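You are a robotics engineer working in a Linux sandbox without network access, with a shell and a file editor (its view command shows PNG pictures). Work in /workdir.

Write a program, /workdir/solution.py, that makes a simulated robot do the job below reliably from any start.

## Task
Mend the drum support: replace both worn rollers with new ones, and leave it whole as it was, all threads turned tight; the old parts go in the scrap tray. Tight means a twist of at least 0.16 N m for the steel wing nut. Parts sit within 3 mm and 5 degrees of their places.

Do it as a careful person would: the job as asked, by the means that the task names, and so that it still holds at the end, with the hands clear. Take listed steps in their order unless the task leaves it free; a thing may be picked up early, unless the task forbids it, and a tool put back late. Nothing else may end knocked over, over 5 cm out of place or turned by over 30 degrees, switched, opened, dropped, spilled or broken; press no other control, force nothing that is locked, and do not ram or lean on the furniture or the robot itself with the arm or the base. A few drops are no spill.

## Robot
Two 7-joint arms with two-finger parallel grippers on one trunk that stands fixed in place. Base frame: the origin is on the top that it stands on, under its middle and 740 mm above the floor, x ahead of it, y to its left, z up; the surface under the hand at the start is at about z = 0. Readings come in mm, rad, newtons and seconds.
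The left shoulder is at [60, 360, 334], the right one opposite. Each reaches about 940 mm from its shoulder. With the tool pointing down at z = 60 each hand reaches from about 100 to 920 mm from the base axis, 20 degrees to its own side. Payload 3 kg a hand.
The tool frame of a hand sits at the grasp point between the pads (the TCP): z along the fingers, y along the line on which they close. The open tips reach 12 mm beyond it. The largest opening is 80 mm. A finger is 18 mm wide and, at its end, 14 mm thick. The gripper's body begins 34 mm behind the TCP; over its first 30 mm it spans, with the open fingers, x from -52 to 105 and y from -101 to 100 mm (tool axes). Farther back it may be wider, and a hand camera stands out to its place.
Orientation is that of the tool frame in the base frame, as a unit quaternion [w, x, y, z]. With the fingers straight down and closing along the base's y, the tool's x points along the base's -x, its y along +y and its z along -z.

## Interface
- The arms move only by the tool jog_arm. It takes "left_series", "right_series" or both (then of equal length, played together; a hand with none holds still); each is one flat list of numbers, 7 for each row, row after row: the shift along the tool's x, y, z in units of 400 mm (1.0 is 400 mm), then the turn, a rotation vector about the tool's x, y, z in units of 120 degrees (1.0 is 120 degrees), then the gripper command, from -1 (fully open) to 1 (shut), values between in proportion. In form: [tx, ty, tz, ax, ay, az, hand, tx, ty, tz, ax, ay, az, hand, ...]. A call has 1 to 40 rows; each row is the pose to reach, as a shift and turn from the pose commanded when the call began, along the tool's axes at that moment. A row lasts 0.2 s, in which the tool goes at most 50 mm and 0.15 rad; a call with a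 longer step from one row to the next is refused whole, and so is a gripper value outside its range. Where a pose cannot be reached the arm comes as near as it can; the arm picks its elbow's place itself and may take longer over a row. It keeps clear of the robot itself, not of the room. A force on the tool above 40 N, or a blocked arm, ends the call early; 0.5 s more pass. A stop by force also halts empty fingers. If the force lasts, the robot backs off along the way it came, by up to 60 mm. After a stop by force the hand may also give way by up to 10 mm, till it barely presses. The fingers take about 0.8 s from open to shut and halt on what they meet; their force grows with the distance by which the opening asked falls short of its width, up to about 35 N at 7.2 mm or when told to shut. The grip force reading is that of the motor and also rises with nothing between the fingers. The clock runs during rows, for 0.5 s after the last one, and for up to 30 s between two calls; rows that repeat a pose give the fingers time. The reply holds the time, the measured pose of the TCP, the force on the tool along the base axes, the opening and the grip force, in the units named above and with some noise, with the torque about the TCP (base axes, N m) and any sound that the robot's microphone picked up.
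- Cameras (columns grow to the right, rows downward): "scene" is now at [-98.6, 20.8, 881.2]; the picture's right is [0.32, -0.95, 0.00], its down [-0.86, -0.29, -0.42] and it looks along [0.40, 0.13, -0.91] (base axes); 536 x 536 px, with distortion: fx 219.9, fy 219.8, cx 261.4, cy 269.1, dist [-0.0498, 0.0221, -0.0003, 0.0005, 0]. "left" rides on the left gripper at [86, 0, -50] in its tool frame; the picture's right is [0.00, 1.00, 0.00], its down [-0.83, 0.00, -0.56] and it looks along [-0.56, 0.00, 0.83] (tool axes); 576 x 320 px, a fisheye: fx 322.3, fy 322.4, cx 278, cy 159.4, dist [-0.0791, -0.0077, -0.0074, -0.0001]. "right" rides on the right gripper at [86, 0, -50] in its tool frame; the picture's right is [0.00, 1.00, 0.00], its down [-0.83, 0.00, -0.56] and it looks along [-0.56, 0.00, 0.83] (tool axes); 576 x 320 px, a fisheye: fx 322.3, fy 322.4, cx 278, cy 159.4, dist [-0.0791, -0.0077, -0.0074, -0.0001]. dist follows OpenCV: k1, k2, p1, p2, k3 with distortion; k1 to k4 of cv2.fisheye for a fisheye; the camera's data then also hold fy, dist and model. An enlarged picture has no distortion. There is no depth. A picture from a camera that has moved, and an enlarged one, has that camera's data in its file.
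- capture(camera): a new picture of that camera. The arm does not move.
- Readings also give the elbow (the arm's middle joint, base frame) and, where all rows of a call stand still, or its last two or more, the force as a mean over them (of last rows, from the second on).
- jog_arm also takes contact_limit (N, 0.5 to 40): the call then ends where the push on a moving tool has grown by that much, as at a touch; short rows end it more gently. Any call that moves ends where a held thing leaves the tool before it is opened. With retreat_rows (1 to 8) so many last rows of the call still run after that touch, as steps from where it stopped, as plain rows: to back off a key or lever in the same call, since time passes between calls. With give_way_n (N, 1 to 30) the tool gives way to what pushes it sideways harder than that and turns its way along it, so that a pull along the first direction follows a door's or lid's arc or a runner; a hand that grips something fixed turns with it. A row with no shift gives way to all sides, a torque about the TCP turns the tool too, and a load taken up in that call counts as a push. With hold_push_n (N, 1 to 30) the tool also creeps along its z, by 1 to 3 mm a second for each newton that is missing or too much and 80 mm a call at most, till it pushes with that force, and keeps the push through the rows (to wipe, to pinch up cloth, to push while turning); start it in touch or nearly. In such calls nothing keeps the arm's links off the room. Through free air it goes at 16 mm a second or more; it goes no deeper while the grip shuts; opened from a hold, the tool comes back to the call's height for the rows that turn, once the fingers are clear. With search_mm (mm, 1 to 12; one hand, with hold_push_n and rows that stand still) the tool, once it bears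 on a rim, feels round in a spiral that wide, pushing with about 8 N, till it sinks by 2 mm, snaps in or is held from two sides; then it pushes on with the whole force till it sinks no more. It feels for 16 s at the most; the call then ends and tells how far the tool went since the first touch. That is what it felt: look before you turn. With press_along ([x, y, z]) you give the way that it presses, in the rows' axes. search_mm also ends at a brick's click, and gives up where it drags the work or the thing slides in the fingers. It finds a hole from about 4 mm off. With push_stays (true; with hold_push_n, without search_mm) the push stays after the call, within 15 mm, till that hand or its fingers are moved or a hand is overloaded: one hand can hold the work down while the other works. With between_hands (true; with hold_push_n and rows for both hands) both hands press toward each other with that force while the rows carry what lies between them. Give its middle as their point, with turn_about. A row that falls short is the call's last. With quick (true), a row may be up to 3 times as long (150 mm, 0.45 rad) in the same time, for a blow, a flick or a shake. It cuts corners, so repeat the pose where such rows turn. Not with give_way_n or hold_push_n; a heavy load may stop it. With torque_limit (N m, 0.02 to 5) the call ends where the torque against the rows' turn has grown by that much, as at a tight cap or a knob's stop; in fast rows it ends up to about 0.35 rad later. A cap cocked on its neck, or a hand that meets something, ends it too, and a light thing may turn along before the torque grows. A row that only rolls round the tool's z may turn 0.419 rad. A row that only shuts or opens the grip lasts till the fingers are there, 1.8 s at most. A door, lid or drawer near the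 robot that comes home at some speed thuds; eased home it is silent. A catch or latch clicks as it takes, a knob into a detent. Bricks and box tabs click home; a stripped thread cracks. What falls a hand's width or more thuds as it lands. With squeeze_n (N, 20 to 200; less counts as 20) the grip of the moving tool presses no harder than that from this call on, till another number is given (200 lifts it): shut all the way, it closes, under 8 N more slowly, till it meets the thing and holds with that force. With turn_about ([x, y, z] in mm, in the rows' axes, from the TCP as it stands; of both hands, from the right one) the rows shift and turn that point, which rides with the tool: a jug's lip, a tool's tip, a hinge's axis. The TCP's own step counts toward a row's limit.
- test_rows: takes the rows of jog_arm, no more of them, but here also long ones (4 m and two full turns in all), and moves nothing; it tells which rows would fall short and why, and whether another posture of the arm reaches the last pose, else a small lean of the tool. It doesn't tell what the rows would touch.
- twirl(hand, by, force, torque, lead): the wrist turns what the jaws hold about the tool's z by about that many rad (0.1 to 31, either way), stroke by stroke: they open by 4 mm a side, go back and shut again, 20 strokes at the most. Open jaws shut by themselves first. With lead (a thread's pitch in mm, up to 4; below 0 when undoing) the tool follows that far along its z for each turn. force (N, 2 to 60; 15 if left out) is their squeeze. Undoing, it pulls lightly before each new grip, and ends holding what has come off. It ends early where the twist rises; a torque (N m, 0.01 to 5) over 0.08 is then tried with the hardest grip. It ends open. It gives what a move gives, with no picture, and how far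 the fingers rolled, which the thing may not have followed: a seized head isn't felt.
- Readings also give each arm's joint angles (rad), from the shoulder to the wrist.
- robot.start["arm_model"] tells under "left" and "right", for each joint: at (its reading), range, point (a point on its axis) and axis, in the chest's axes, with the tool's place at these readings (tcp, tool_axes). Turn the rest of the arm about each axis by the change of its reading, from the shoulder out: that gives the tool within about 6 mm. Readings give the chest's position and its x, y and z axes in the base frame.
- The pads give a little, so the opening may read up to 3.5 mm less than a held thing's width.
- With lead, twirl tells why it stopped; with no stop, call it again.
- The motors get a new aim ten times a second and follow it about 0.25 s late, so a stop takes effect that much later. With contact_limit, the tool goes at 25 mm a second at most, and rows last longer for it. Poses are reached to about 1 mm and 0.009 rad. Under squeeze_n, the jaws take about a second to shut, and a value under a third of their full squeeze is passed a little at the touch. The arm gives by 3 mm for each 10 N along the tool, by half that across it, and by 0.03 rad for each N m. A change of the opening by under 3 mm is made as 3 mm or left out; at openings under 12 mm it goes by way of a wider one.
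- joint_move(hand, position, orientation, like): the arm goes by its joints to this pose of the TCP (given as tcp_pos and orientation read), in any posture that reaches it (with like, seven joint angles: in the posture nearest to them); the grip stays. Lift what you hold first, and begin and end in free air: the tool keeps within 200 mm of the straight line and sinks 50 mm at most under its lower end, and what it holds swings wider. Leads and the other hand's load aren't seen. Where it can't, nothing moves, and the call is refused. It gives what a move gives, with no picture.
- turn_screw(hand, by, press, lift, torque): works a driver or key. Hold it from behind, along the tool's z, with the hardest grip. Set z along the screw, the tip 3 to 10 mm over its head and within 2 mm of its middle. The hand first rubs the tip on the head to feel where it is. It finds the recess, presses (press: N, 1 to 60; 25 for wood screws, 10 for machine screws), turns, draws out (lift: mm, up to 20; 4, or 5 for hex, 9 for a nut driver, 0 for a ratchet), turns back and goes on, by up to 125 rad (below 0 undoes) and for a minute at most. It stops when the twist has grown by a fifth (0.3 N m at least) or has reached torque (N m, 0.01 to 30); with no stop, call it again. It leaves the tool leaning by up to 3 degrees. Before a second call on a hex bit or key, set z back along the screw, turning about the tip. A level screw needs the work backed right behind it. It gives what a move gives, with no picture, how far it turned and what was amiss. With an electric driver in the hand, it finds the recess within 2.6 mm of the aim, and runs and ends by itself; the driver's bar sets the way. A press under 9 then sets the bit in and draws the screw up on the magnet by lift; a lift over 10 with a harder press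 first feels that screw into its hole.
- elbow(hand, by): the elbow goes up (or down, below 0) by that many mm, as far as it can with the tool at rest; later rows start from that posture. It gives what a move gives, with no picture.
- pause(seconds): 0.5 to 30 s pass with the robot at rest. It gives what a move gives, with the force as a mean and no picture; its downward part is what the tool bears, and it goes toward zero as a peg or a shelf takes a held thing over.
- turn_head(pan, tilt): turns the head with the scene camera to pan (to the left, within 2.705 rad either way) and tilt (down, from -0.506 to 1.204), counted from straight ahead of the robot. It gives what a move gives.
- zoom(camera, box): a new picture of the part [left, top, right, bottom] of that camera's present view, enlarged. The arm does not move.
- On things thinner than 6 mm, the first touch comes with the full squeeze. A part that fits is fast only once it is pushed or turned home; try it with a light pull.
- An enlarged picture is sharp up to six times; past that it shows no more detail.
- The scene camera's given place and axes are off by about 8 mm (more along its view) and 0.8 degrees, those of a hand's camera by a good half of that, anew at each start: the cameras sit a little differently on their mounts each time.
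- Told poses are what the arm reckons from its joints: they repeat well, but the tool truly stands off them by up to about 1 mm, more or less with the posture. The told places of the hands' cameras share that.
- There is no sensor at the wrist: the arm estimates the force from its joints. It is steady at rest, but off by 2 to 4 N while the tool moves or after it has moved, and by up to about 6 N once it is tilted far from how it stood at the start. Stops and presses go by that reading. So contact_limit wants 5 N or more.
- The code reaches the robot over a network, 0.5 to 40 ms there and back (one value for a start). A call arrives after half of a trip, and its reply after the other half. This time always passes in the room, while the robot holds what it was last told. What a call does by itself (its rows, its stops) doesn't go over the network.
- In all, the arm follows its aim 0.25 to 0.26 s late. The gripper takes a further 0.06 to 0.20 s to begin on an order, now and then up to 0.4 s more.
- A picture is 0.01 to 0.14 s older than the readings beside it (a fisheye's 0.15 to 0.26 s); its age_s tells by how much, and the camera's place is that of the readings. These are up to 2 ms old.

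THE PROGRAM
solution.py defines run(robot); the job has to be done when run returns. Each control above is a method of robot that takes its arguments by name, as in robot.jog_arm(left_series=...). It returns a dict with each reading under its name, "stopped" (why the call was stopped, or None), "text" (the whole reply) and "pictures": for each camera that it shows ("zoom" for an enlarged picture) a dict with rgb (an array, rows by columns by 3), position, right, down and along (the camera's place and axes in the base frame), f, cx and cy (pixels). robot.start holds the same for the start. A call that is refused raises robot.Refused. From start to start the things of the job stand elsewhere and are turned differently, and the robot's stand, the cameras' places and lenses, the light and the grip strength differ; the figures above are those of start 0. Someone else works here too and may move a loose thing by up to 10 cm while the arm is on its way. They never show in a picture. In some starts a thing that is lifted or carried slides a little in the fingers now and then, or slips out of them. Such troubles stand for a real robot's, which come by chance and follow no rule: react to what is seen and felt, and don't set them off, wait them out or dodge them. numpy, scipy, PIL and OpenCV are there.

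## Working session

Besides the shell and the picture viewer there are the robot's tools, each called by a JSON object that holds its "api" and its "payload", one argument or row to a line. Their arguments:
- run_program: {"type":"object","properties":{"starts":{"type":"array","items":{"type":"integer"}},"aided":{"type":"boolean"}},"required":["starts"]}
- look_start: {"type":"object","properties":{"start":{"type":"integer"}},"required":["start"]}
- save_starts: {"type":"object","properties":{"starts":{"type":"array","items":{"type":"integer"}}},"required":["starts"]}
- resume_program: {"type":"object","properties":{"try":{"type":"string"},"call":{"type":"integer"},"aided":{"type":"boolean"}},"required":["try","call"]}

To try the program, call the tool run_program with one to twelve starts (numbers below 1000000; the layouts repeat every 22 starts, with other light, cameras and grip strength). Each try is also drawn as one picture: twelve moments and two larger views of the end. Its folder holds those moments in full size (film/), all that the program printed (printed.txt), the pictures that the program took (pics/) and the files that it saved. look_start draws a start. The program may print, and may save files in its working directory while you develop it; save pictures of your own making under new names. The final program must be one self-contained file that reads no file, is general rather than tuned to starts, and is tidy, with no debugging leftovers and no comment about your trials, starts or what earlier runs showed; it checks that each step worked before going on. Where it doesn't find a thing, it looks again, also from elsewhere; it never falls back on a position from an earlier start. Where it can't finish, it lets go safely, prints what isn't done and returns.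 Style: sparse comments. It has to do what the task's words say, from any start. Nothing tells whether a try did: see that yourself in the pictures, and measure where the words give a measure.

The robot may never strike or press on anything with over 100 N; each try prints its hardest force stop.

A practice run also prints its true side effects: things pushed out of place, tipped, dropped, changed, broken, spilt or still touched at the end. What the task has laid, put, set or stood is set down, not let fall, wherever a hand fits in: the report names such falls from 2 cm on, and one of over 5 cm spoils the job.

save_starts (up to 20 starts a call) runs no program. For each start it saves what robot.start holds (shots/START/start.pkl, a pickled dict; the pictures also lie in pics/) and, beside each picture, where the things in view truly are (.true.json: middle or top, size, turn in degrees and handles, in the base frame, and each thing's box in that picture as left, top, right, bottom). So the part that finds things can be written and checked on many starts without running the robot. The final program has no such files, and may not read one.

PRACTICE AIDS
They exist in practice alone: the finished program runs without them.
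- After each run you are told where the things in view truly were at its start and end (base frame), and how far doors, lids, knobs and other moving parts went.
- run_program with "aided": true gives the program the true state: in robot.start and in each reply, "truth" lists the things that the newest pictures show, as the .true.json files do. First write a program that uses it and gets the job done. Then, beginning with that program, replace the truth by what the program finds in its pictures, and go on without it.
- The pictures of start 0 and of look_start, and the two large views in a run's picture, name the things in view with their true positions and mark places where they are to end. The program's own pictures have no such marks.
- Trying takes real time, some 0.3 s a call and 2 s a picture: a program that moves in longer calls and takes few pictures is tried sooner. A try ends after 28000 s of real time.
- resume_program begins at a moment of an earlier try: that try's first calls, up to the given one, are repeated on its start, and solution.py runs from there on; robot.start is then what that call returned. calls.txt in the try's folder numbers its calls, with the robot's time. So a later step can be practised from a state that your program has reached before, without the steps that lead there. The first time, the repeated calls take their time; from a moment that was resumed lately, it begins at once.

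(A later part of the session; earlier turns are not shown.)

```bash
cd /workdir && cat build.sh && wc -l src/* && cat src/a_core.py src/b_arms.py
```

```text
#!/bin/bash
# build.sh [extra files...] : writes solution.py
cd /workdir; cat src/a_core.py src/b_arms.py src/b_plan.py src/c_view.py src/c_tint.py src/c_eyes.py src/d_hands.py src/e_job.py "$@" > solution.py; python -m py_compile solution.py && wc -l solution.py
   391 src/a_core.py
   189 src/b_arms.py
   218 src/b_plan.py
   357 src/c_eyes.py
   150 src/c_tint.py
   244 src/c_view.py
   330 src/d_hands.py
   174 src/e_job.py
  2053 total
"""Mend the drum support: swap its two worn rollers for new ones and put it together again.

Lengths are in mm and angles in rad, in the base frame. A hand's pose is (x, y, z, yaw, lean):
the hand camera looks along yaw, and with lean the hand's body tips that way.
"""
import copy
import math
from collections import namedtuple
from functools import partial

import cv2
import numpy as np
from scipy.optimize import least_squares
from scipy.spatial.transform import Rotation

PI = math.pi
UP = np.array([0.0, 0.0, 1.0])
HALF_SPAN = 90.0
PLATE_TOP = 18.0
STUD_TOP = 96.7
THREAD_PITCH = 1.5
CRUISE = 135.0
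FLAT = PI / 8  # between a nut's wings and the flats of its hub
LEANS = (-0.35, 0.8)  # as far as the hand can lean just above the table


class Trouble(Exception):
    """The job cannot go on."""


class Setback(Trouble):
    """A step failed in a way that another attempt may mend."""


def wrap(angle, period=2 * PI):
    return (angle + period / 2) % period - period / 2


def unit(vectors):
    return vectors / (np.linalg.norm(vectors, axis=-1, keepdims=True) + 1e-12)


def heading(yaw):
    yaw = np.asarray(yaw, float)
    return np.stack([np.cos(yaw), np.sin(yaw), np.zeros_like(yaw)], -1)


def spin(yaw):
    return np.stack([heading(yaw), heading(np.asarray(yaw) + PI / 2), np.broadcast_to(UP, heading(yaw).shape)], -1)


def rotation(vector):
    return Rotation.from_rotvec(vector).as_matrix()


def tool_axes(pose):
    pose = np.asarray(pose, float)
    ahead, side = heading(pose[..., 3]), heading(pose[..., 3] + PI / 2)
    c, s = np.cos(pose[..., 4:5]), np.sin(pose[..., 4:5])
    return np.stack([s * UP - c * ahead, side, -s * ahead - c * UP], -1)


def at_height(pose, z):
    pose = np.array(pose, float)
    pose[..., 2] = z
    return pose


def hover(pose):
    """Where the hand waits before it goes down to the pose."""
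    z = np.asarray(pose)[..., 2]
    return at_height(pose, np.where(z < CRUISE, np.maximum(CRUISE, z + 38), z))


def flat_distance(a, b):
    return np.linalg.norm(np.asarray(a)[..., :2] - np.asarray(b)[..., :2], axis=-1)


def stride(a, b, step, turn):
    return max(np.linalg.norm(b[:3] - a[:3]) / step, np.linalg.norm(b[3:] - a[3:]) / turn)


def between(a, b, step, turn):
    count = max(1, math.ceil(stride(a, b, step, turn) - 1e-6))
    return a + (b - a) * np.linspace(0, 1, count + 1)[1:, None]


def grid(*axes):
    return np.stack(np.meshgrid(*axes, indexing="ij"), -1).reshape(-1, len(axes))


def span(limit, step):
    return np.arange(-(limit // step), limit // step + 1) * float(step)


# ---------------------------------------------------------------- solids, as distance functions

def prism(centre, z0, z1, half=(0.0, 0.0), yaw=0.0, radius=0.0):
    """An upright box, grown sideways by radius."""
    c, s = math.cos(yaw), math.sin(yaw)

    def distance(points):
        x, y, z = points[..., 0] - centre[0], points[..., 1] - centre[1], points[..., 2]
        x, y = np.abs(c * x + s * y) - half[0], np.abs(c * y - s * x) - half[1]
        return corner(corner(x, y) - radius, np.maximum(z - z1, z0 - z))
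    return distance


def corner(a, b):
    return np.sqrt(np.maximum(a, 0) ** 2 + np.maximum(b, 0) ** 2) + np.minimum(np.maximum(a, b), 0)


def tube(inner, outer, z0, z1):
    def distance(points):
        r, z = np.sqrt(points[..., 0] ** 2 + points[..., 1] ** 2), points[..., 2]
        return corner(np.maximum(inner - r, r - outer), np.maximum(z0 - z, z - z1))
    return distance


def rod(a, b, radius):
    a, b = np.array(a, float), np.array(b, float)

    def distance(points):
        t = np.clip((points - a) @ (b - a) / max((b - a) @ (b - a), 1e-9), 0, 1)
        return np.linalg.norm(points - a - t[..., None] * (b - a), axis=-1) - radius
    return distance


def union(*solids):
    return lambda points: np.min([solid(points) for solid in solids], 0)


def placed(solid, place, axes=np.eye(3)):
    place, axes = np.array(place, float), np.array(axes)
    return lambda points: solid((points - place) @ axes)


def clearance(solids, points, radii=0.0):
    """The least gap between the solids and each set of points, up to 100 mm."""
    gap = np.full(points.shape[:-2], 100.0)
    if points.size:
        low, high = points.reshape(-1, 3).min(0), points.reshape(-1, 3).max(0)
        for solid in solids:
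            if solid((low + high) / 2) < np.linalg.norm(high - low) / 2 + radii + 100:
                gap = np.minimum(gap, solid(points).min(-1) - radii)
    return gap


def unblocked(solid, points, eye, steps):
    return solid(points[..., None, :] + unit(eye - points)[..., None, :] * steps[:, None]).min(-1) > -0.25


def shell(x, y, z, step):
    """Points on the surface of a box."""
    axes = [np.linspace(lo, hi, math.ceil((hi - lo) / step) + 1) for lo, hi in (x, y, z)]
    points = grid(*axes)
    return points[((points == points.min(0)) | (points == points.max(0))).any(1)]


def hand_points(opening, step):
    """Points on the hand, in the tool's frame, for one opening or for each of several."""
    finger = np.vstack([shell((-9, 9), (0, 14), (-8, 12), step * 0.7),
                        shell((-10, 10), (9, 20), (-18, -18), step),
                        shell((-10, 10), (13, 27), (-34, -28), step)])
    points = np.vstack([finger, finger * (1, -1, 1),
                        shell((-19, 19), (-101, 101), (-50, -34), step),
                        shell((-26, 26), (-102, 102), (-150, -70), step * 2.5),
                        shell((-52, -26), (-17, 17), (-90, -44), step),
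                        shell((74, 110), (-14, 14), (-88, -46), step * 1.5),
                        shell((30, 74), (-14, 14), (-90, -74), step * 2)])
    travel = np.zeros_like(points)
    travel[:2 * len(finger), 1] = np.repeat([0.5, -0.5], len(finger))
    return points + np.multiply.outer(opening, travel)


def hand_solid(opening):
    """What of the hand stands in its own camera's way."""
    h = opening / 2
    side = union(prism((0, h + 8), -9, 12.5, (9.5, 8)), prism((0, h + 17), -36, -9, (11, 12)),
                 prism((0, 0), -70, -33, (20, 102)))
    return lambda points: side(np.where((False, True, False), np.abs(points), points))


def trunk_solids():
    solids = [prism((0, 0), 0, 55, radius=50), prism((20, 0), 45, 98, (52, 30)),
              prism((-70, 0), 0, 200, (65, 40)), rod((-15, 0, 90), (-100, 0, 850), 34)]
    for y in (-360, 360):
        solids += [prism((30, y), 0, 30, (105, 100)), prism((60, y), 0, 400, radius=75)]
    return solids


# ---------------------------------------------------------------- shapes

class Shape:
    """A thing in its own frame: its solid, and the edges that it shows, as points with tangents."""

    def __init__(self, solid, lines, walls=(), step=2.0):
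        """lines are chains of corners; walls are upright cylinders, each (radius, z0, z1)."""
        self.solid, self.lines, self.walls = solid, lines, walls
        points, tangents = [], []
        for line in lines:
            sides = np.diff(line, axis=0)
            run = np.concatenate([[0], np.linalg.norm(sides, axis=1).cumsum()])
            count = max(1, round(run[-1] / step))
            marks = (np.arange(count) + 0.5) * run[-1] / count
            side = np.searchsorted(run, marks) - 1
            tangents.append(unit(sides)[side])
            points.append(line[side] + tangents[-1] * (marks - run[side])[:, None])
        self.points = np.vstack(points)
        self.flanks = np.array([(radius, z, side) for radius, z0, z1 in walls for side in (-1, 1)
                                for z in np.arange(z0 + step / 2, z1, step)]).reshape(-1, 3)
        self.tangents = np.vstack([*tangents, np.tile(UP, (len(self.flanks), 1))])
        self.middle = UP * (self.points[:, 2].min() + self.points[:, 2].max()) / 2
        self.radius = np.linalg.norm(self.points - self.middle, axis=1).max()
        self.steps = np.geomspace(1, 1.5 * np.ptp(self.points[:, 2]) + 5, 12 + int(self.radius / 6))

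    def core(self):
        """Points inside the outer half of the solid."""
        points = np.random.default_rng(0).uniform(self.points.min(0), self.points.max(0), (1500, 3))
        points = points[self.solid(points) < -1]
        return points[np.argsort(-np.hypot(points[:, 0], points[:, 1]))[:len(points) // 2]][::3]

    def edges(self, eyes):
        """For each place of the eye: the edge points, and which of them the shape itself does not hide."""
        radius, z, side = self.flanks.T
        away = np.maximum(np.hypot(eyes[:, :1], eyes[:, 1:2]), 1e-6)
        angles = np.arctan2(eyes[:, 1:2], eyes[:, :1]) + side * np.arccos(np.minimum(radius / away, 1))
        points = np.concatenate([np.tile(self.points, (len(eyes), 1, 1)),
                                 heading(angles) * radius[:, None] + UP * z[:, None]], 1)
        return points, unblocked(self.solid, points, eyes[:, None], self.steps)


def rings(radii, heights):
    return [heading(np.linspace(0, 2 * PI, 61)) * radius + UP * z for radius in radii for z in heights]


def rectangles(x, y, heights, rounding=0.01):
    angles = (np.arange(4)[:, None] + np.linspace(0.001, 0.999, 5)).ravel()[np.r_[:20, 0]] * PI / 2
    line = heading(angles) * rounding + np.sign(heading(angles)) * (x - rounding, y - rounding, 0)
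    return [line + UP * z for z in heights]


def nut_shape():
    profile = np.array([(9, 3.2), (14.8, 5.5), (20.5, 11), (21.4, 19), (18.4, 22), (13.2, 21.1), (9.6, 11.1), (7.3, 4.4), (9, 3.2)])
    outward = unit(np.diff(profile, axis=0)[:, ::-1] * (1, -1))

    def wings(points):
        flat = np.stack([np.abs(points[..., 0]), points[..., 2]], -1)
        return corner((flat @ outward.T - (profile[1:] * outward).sum(1)).max(-1), np.abs(points[..., 1]) - 1.9)
    faces = [np.insert(profile * (x, 1), 1, y, 1) for x in (-1, 1) for y in (-1.9, 1.9)]
    return Shape(union(tube(5.3, 11, 0, 10.3), wings), rings((5.3, 11), (0, 10.3)) + faces, [(11, 0, 10.3)])


def bar_shape():
    holes = [ring + (x, 0, 0) for ring in rings([7], (0, 5)) for x in (-HALF_SPAN, HALF_SPAN)]
    rib = [np.array([(-38.5, y, 5), (-38.5, y, 20), (38.5, y, 20), (38.5, y, 5)]) for y in (-3, 3)]
    solid = union(prism((0, 0), 0, 5, (112, 14)), prism((0, 0), 0, 20, (38.5, 3)))
    return Shape(solid, rectangles(112, 14, (0, 5)) + rectangles(38.5, 3, [5]) + holes + rib, step=3)


def roller_shape():
    solid = union(tube(21.4, 29, 5, 25), tube(6.7, 29, 9, 21), tube(6.7, 13, 0, 30))
    return Shape(solid, rings((21.4, 29), (5, 25)) + rings((6.7, 13), (0, 30)), [(29, 5, 25)], step=3)


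def sleeve_shape():
    return Shape(tube(6.6, 10.5, 0, 18), rings((6.6, 10.5), (0, 18)), [(10.5, 0, 18)], step=1.5)


# grip: height of the TCP over the part's foot; seat: height of that foot on the support.
Kind = namedtuple("Kind", "name shape tint reach height grip width opening lean seat round")
NUT = Kind("wing nut", nut_shape(), "steel", 22.0, 22.0, 14.5, 19.7, 48.0, 0.0, 81.0, False)
BAR = Kind("tie bar", bar_shape(), "blue", 113.0, 20.0, 19.0, 5.8, 24.0, 0.0, 76.0, False)
SLEEVE = Kind("sleeve", sleeve_shape(), "brass", 10.5, 18.0, 15.0, 20.3, 42.0, 0.0, 58.0, True)
WORN = Kind("worn roller", roller_shape(), "brown", 29.0, 30.0, 23.0, 57.4, 74.0, math.radians(38), 28.0, True)
NEW = WORN._replace(name="new roller", tint="black")


def upright(kind):
    return kind._replace(lean=0.0) if kind.lean else kind


def stack_shape():
    """One end of the whole support, about its post, with x pointing outward."""
    layers = [(kind.shape, UP * kind.seat - (HALF_SPAN * (kind is BAR), 0, 0)) for kind in (WORN, SLEEVE, BAR, NUT)]
    lines = [line + place for shape, place in layers for line in shape.lines] + rings([4], [STUD_TOP])
    walls = [(radius, z0 + place[2], z1 + place[2]) for shape, place in layers for radius, z0, z1 in shape.walls]
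    solid = union(tube(-9, 5, 0, STUD_TOP), *(placed(shape.solid, place) for shape, place in layers))
    stack = Shape(solid, lines, walls, step=3)
    near = np.concatenate([stack.points[:, 0] > -50, np.ones(len(stack.flanks), bool)])
    stack.points, stack.tangents, stack.radius = stack.points[near[:len(stack.points)]], stack.tangents[near], 62.0
    return stack


# ---------------------------------------------------------------- things

class Part:
    def __init__(self, kind, place, yaw=0.0, post=None):
        """place is the middle of its foot; post is where it sits on the support, if it does."""
        self.kind, self.post, self.lost, self.done = kind, post, False, False
        self.stand(place, yaw)

    def stand(self, place, yaw):
        self.place, self.axes = np.array(place, float), spin(yaw)

    def lay(self, place, axes):
        """Take that pose, or the one that looks the same and is nearer to upright and to the old yaw."""
        if self.kind.round and axes[2, 2] < 0:
            place, axes = place + axes[:, 2] * self.kind.height, axes * (1, -1, -1)
        if axes[:, 0] @ self.axes[:, 0] < 0:
            axes = axes * (-1, -1, 1)
        self.place, self.axes = np.array(place, float), axes

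    @property
    def yaw(self):
        return math.atan2(self.axes[1, 0], self.axes[0, 0])

    @property
    def standing(self):
        return self.axes[2, 2] > math.cos(0.04 if self.kind is BAR else 0.12)

    @property
    def crest(self):
        """The direction that a lean of the hand can turn upright; the bar can only be levelled along its length."""
        return unit(UP - self.axes[:, 0] * self.axes[2, 0]) if self.kind is BAR else self.axes[:, 2]

    @property
    def centre(self):
        return self.place + self.axes @ self.kind.shape.middle

    def solid(self):
        return placed(self.kind.shape.solid, self.place, self.axes)

    def points(self):
        return self.place + self.kind.shape.points @ self.axes.T


class Support:
    def __init__(self, centre, yaw):
        """The idler pulley lies to the left of yaw."""
        self.centre, self.yaw = np.array([centre[0], centre[1], 0.0]), yaw

    def post(self, index):
        """Posts are 0 and 1; 0.5 is the middle between them."""
        return self.centre + heading(self.yaw) * HALF_SPAN * (2 * index - 1)

    def solids(self):
        side = heading(self.yaw + PI / 2)
        return [prism(self.centre + 17 * side, 0, PLATE_TOP, (130, 55), self.yaw),
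                prism(self.centre + 17 * side, 0, 7, (152, 12), self.yaw),
                prism(self.centre + 45 * side, 26, 48, radius=22), prism(self.centre + 45 * side, 0, 59, radius=11),
                prism(self.post(0), 0, STUD_TOP, radius=5), prism(self.post(1), 0, STUD_TOP, radius=5)]


class Tray:
    FLOOR, RIM = 4.0, 35.0
    SHAPE = Shape(prism((0, 0), 0, 1), rectangles(88, 58, [RIM], 14) + rectangles(82.5, 52.5, [RIM], 9), step=4)

    def __init__(self, centre, yaw):
        self.centre, self.yaw = np.array([centre[0], centre[1], 0.0]), yaw

    def solid(self):
        outer = prism(self.centre, 0, self.RIM, (76, 46), self.yaw, 12)
        inner = prism(self.centre, -99, 999, (72, 42), self.yaw, 6)
        return lambda points: np.maximum(outer(points), -inner(points))

    def holds(self, place):
        return bool((np.abs((place - self.centre) @ spin(self.yaw)) < (70, 40, self.RIM)).all())


class Leaflet:
    WIDTH, DEPTH, HEIGHT, SLOPE = 420.0, 193.0, 265.0, math.radians(28)

    def __init__(self, foot, yaw):
        """foot is the middle of the sheet's lower edge; the sheet leans back to the left of yaw."""
        self.foot, self.yaw = np.array([foot[0], foot[1], 0.0]), yaw

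    def points(self):
        sheet = on_sheet(np.linspace(-215, 215, 12), np.linspace(0, 300, 8))
        return self.foot + np.vstack([sheet, grid([-210, 210], [self.DEPTH], [0])]) @ spin(self.yaw).T

    def solid(self):
        back = heading(self.yaw + PI / 2)
        box = prism(self.foot + back * self.DEPTH / 2, 0, self.HEIGHT, (self.WIDTH / 2, self.DEPTH / 2), self.yaw, 10)
        front = UP * math.sin(self.SLOPE) - back * math.cos(self.SLOPE)
        return lambda points: np.maximum(box(points), (points - self.foot) @ front - 10)


def on_sheet(across, up):
    """Points of the leaflet's sheet, in the leaflet's frame."""
    return grid(across, up) @ [(1, 0, 0), (0, math.sin(Leaflet.SLOPE), math.cos(Leaflet.SLOPE))]


# ---------------------------------------------------------------- arms

class Chain:
    """Kinematics of one arm, for many poses at once."""

    def __init__(self, model, chest):
        self.rest, self.limits = np.array(model["at"]), np.array(model["range"])
        self.pivots = np.array(model["point"]) + chest
        self.axes = np.array(model["axis"]) / np.linalg.norm(model["axis"], axis=1)[:, None]
        self.tcp, self.tool = np.array(model["tcp"]) + chest, np.array(model["tool_axes"]).T
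        self.shoulder = self.pivots[0]
        self.senses = np.sign(self.axes[[0, 6], 2])

    def forward(self, joints):
        turn, shift = np.tile(np.eye(3), (len(joints), 1, 1)), np.zeros((len(joints), 3))
        pivots, axes = [], []
        for i, (pivot, axis) in enumerate(zip(self.pivots, self.axes)):
            pivots.append(turn @ pivot + shift)
            axes.append(turn @ axis)
            k = np.cross(np.eye(3), axis)
            angle = (joints[:, i] - self.rest[i])[:, None, None]
            turn = turn @ (np.eye(3) + np.sin(angle) * k + (1 - np.cos(angle)) * (k @ k))
            shift = pivots[-1] - turn @ pivot
        return turn @ self.tcp + shift, turn @ self.tool, np.stack(pivots, 1), np.stack(axes, 1)

    def azimuth(self, points):
        return np.arctan2(points[..., 1] - self.shoulder[1], points[..., 0] - self.shoulder[0])

    def yaw_of(self, joints):
        return joints[[0, 6]] @ self.senses

    def joints_for(self, poses):
        """Joint angles with the elbow upright, and which of the poses they do reach."""
        goal, axes = poses[:, :3], tool_axes(poses)
        azimuth = self.azimuth(goal - 200 * axes[..., 2])
        joints = np.tile([0.0, 0.3, 0.0, 2.2, 0.0, 0.6, 0.0], (len(poses), 1))
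        joints[:, 0], joints[:, 6] = azimuth * self.senses[0], (poses[:, 3] - azimuth) * self.senses[1]
        free = [0, 1, 3, 4, 5, 6]
        for _ in range(14):
            tcp, tool, pivots, hinges = self.forward(joints)
            twist = np.cross(tool.swapaxes(1, 2), axes.swapaxes(1, 2)).sum(1) / 2
            error = np.hstack([(goal - tcp) / 300, twist])
            reached = np.abs(error).max(1) < 0.003
            if reached.all():
                break
            jacobian = np.concatenate([np.cross(hinges, tcp[:, None] - pivots) / 300, hinges], 2)[:, free]
            step = np.linalg.solve(jacobian @ jacobian.swapaxes(1, 2) + 1e-3 * np.eye(6), jacobian @ error[..., None])
            joints[:, free] += step[..., 0] / np.maximum(1, np.abs(step).max(1) / 0.5)
        return joints, reached

    def solve(self, poses):
        """For each pose, the room left in the tightest joint and the middles of balls that cover the links."""
        joints, reached = self.joints_for(poses)
        room = np.minimum(joints - self.limits[:, 0], self.limits[:, 1] - joints)
        room[:, 3] = np.minimum(2 * room[:, 3], joints[:, 3] - 0.85)
        return np.where(reached, room.min(1), -1.0), self.balls(joints)

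    def balls(self, joints):
        tcp, tool, pivots, hinges = self.forward(joints)
        forearm = pivots[:, 3, None] + (pivots[:, 4] - pivots[:, 3])[:, None] * np.linspace(0, 1, 7)[:, None]
        across = 68 * hinges[:, 5, None]
        neck = tcp[:, None] - tool[:, None, :, 2] * np.array([150, 195, 235])[:, None]
        return np.concatenate([forearm, forearm[:, 4:] + across, forearm[:, 4:] - across, neck], 1)


class Arm:
    def __init__(self, robot, name):
        self.robot, self.name = robot, name
        self.chain = Chain(robot.start["arm_model"][name], np.array(robot.start["chest position"]))
        self.load, self.load_place, self.load_axes = None, np.zeros(3), np.eye(3)
        self.support, self.parked = None, False  # the support is where this arm's own camera found it
        self.read(robot.start)
        self.resync()
        self.opening = self.width

    def read(self, reply):
        w, x, y, z = reply[self.name + "_orientation"]
        self.tcp = np.array(reply[self.name + "_tcp_pos"], float)
        self.axes = Rotation.from_quat([x, y, z, w]).as_matrix()
        self.joints = np.array(reply[self.name + "_joint angles"], float)
        self.width = reply[self.name + "_gripper_width"]
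        self.stopped = reply.get("stopped")

    def resync(self):
        """Take the measured pose for the commanded one, as the robot does after a stop."""
        near = self.chain.yaw_of(self.joints)
        yaw = near + wrap(math.atan2(self.axes[1, 1], self.axes[0, 1]) - PI / 2 - near)
        self.pose = np.array([*self.tcp, yaw, math.asin(self.axes[2, 0])])
        self.aim, self.aim_axes = self.tcp.copy(), self.axes.copy()

    def trim(self):
        """In free air, draw the reckoned command toward the readings."""
        error = self.tcp - self.aim
        self.aim += error * (1.0 if np.linalg.norm(error) > 1.8 else 0.3)
        twist = Rotation.from_matrix(self.axes @ self.aim_axes.T).as_rotvec()
        gain = 1.0 if np.linalg.norm(twist) > 0.025 else 0.25
        self.aim_axes = Rotation.from_rotvec(twist * gain).as_matrix() @ self.aim_axes

    def series(self, poses, openings):
        shifts = (poses[:, :3] - self.aim) @ self.aim_axes / 400
        turns = Rotation.from_matrix(self.aim_axes.T @ tool_axes(poses)).as_rotvec()
        for before, turn in zip(turns, turns[1:]):
            if np.linalg.norm(turn - before) > PI:
                turn *= 1 - 2 * PI / np.linalg.norm(turn)
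        grips = np.clip(1 - np.broadcast_to(openings, len(poses)) / 40, -1, 1)
        return {self.name + "_series": np.column_stack([shifts, turns / (2 * PI / 3), grips]).ravel().tolist()}

    def play(self, poses, openings, **options):
        """One jog through the poses. True if it ran to its end."""
        poses = np.array(poses, float)
        self.opening = float(np.ravel(openings)[-1])
        try:
            reply = self.robot.jog_arm(**self.series(poses, openings), **options)
        except self.robot.Refused as refusal:
            raise Setback(f"the {self.name} arm refused a move: {refusal}") from None
        self.read(reply)
        if "out of reach" in reply["text"]:
            self.resync()
            raise Setback(f"the {self.name} arm fell short of a pose")
        if self.stopped and "on the row's line" in self.stopped:
            way = poses[-1, :3] - self.aim
            self.aim = self.aim + way * ((self.tcp - self.aim) @ way) / max(way @ way, 1e-9)
            self.pose = np.array([*self.aim, *poses[-1, 3:]])
            self.aim_axes = tool_axes(self.pose)
        elif self.stopped or "hold_push_n" in options:
            self.resync()
        else:
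            self.pose, self.aim, self.aim_axes = poses[-1], poses[-1, :3].copy(), tool_axes(poses[-1])
        if self.load and self.opening == 0 and self.width < 2.5:
            part, self.load = self.load, None
            part.place, part.post, part.lost = self.tcp * (1, 1, 0), None, True
            raise Setback(f"the {part.kind.name} slipped out of the {self.name} hand")
        return not self.stopped

    def move(self, *goals, opening=None, step=35.0, turn=0.12, rest=0, **options):
        """Go through the goals on straight lines. True if nothing stopped the hand."""
        stops = [self.pose, *(np.array(goal, float) for goal in goals)]
        rows = np.vstack([between(a, b, step, turn) for a, b in zip(stops, stops[1:])] + [stops[-1]] * rest)
        while len(rows):
            wide = np.linalg.norm(rows[:40, 3:] - self.pose[3:], axis=1) > 3.0
            count = wide.argmax() if wide.any() else len(wide)
            if not self.play(rows[:count], self.opening if opening is None else opening, **options):
                return False
            rows = rows[count:]
        return True

    def grip(self, opening):
        self.move(self.pose, opening=opening)

    def attach(self, part):
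        self.load = part
        self.load_place, self.load_axes = (part.place - self.aim) @ self.aim_axes, self.aim_axes.T @ part.axes

    def carried(self, pose):
        """The place and axes of the load with the hand at that pose."""
        axes = tool_axes(pose)
        return pose[:3] + axes @ self.load_place, axes @ self.load_axes

    def load_points(self):
        """In the tool's frame."""
        return self.load_place + self.load.kind.shape.points @ self.load_axes.T

    def feel_down(self, z, step=2.0, limit=5.0):
        """Lower the hand to z. True if it touched something on the way."""
        return not self.move(at_height(self.pose, z), step=step, contact_limit=limit)

    def in_reach(self, goals):
        stops = [self.pose, *goals]
        rows = np.vstack([between(a, b, 150, 1.0) for a, b in zip(stops, stops[1:])])[:40]
        try:
            text = self.robot.test_rows(**self.series(rows, self.opening))["text"]
        except self.robot.Refused:
            return True
        return "fall short" not in text

    def raise_elbow(self):
        if abs(self.joints[2]) > 0.3:
            try:
                self.read(self.robot.elbow(hand=self.name, by=200))
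            except self.robot.Refused:
                return
            self.trim()

    def solids(self):
        tcp, tool, pivots, _ = (value[0] for value in self.chain.forward(self.joints[None]))
        return [rod(pivots[0], pivots[0], 135), rod(pivots[0], pivots[3], 80), rod(pivots[3], pivots[4], 70),
                rod(tcp - 200 * tool[:, 2], tcp - 70 * tool[:, 2], 110)]
```

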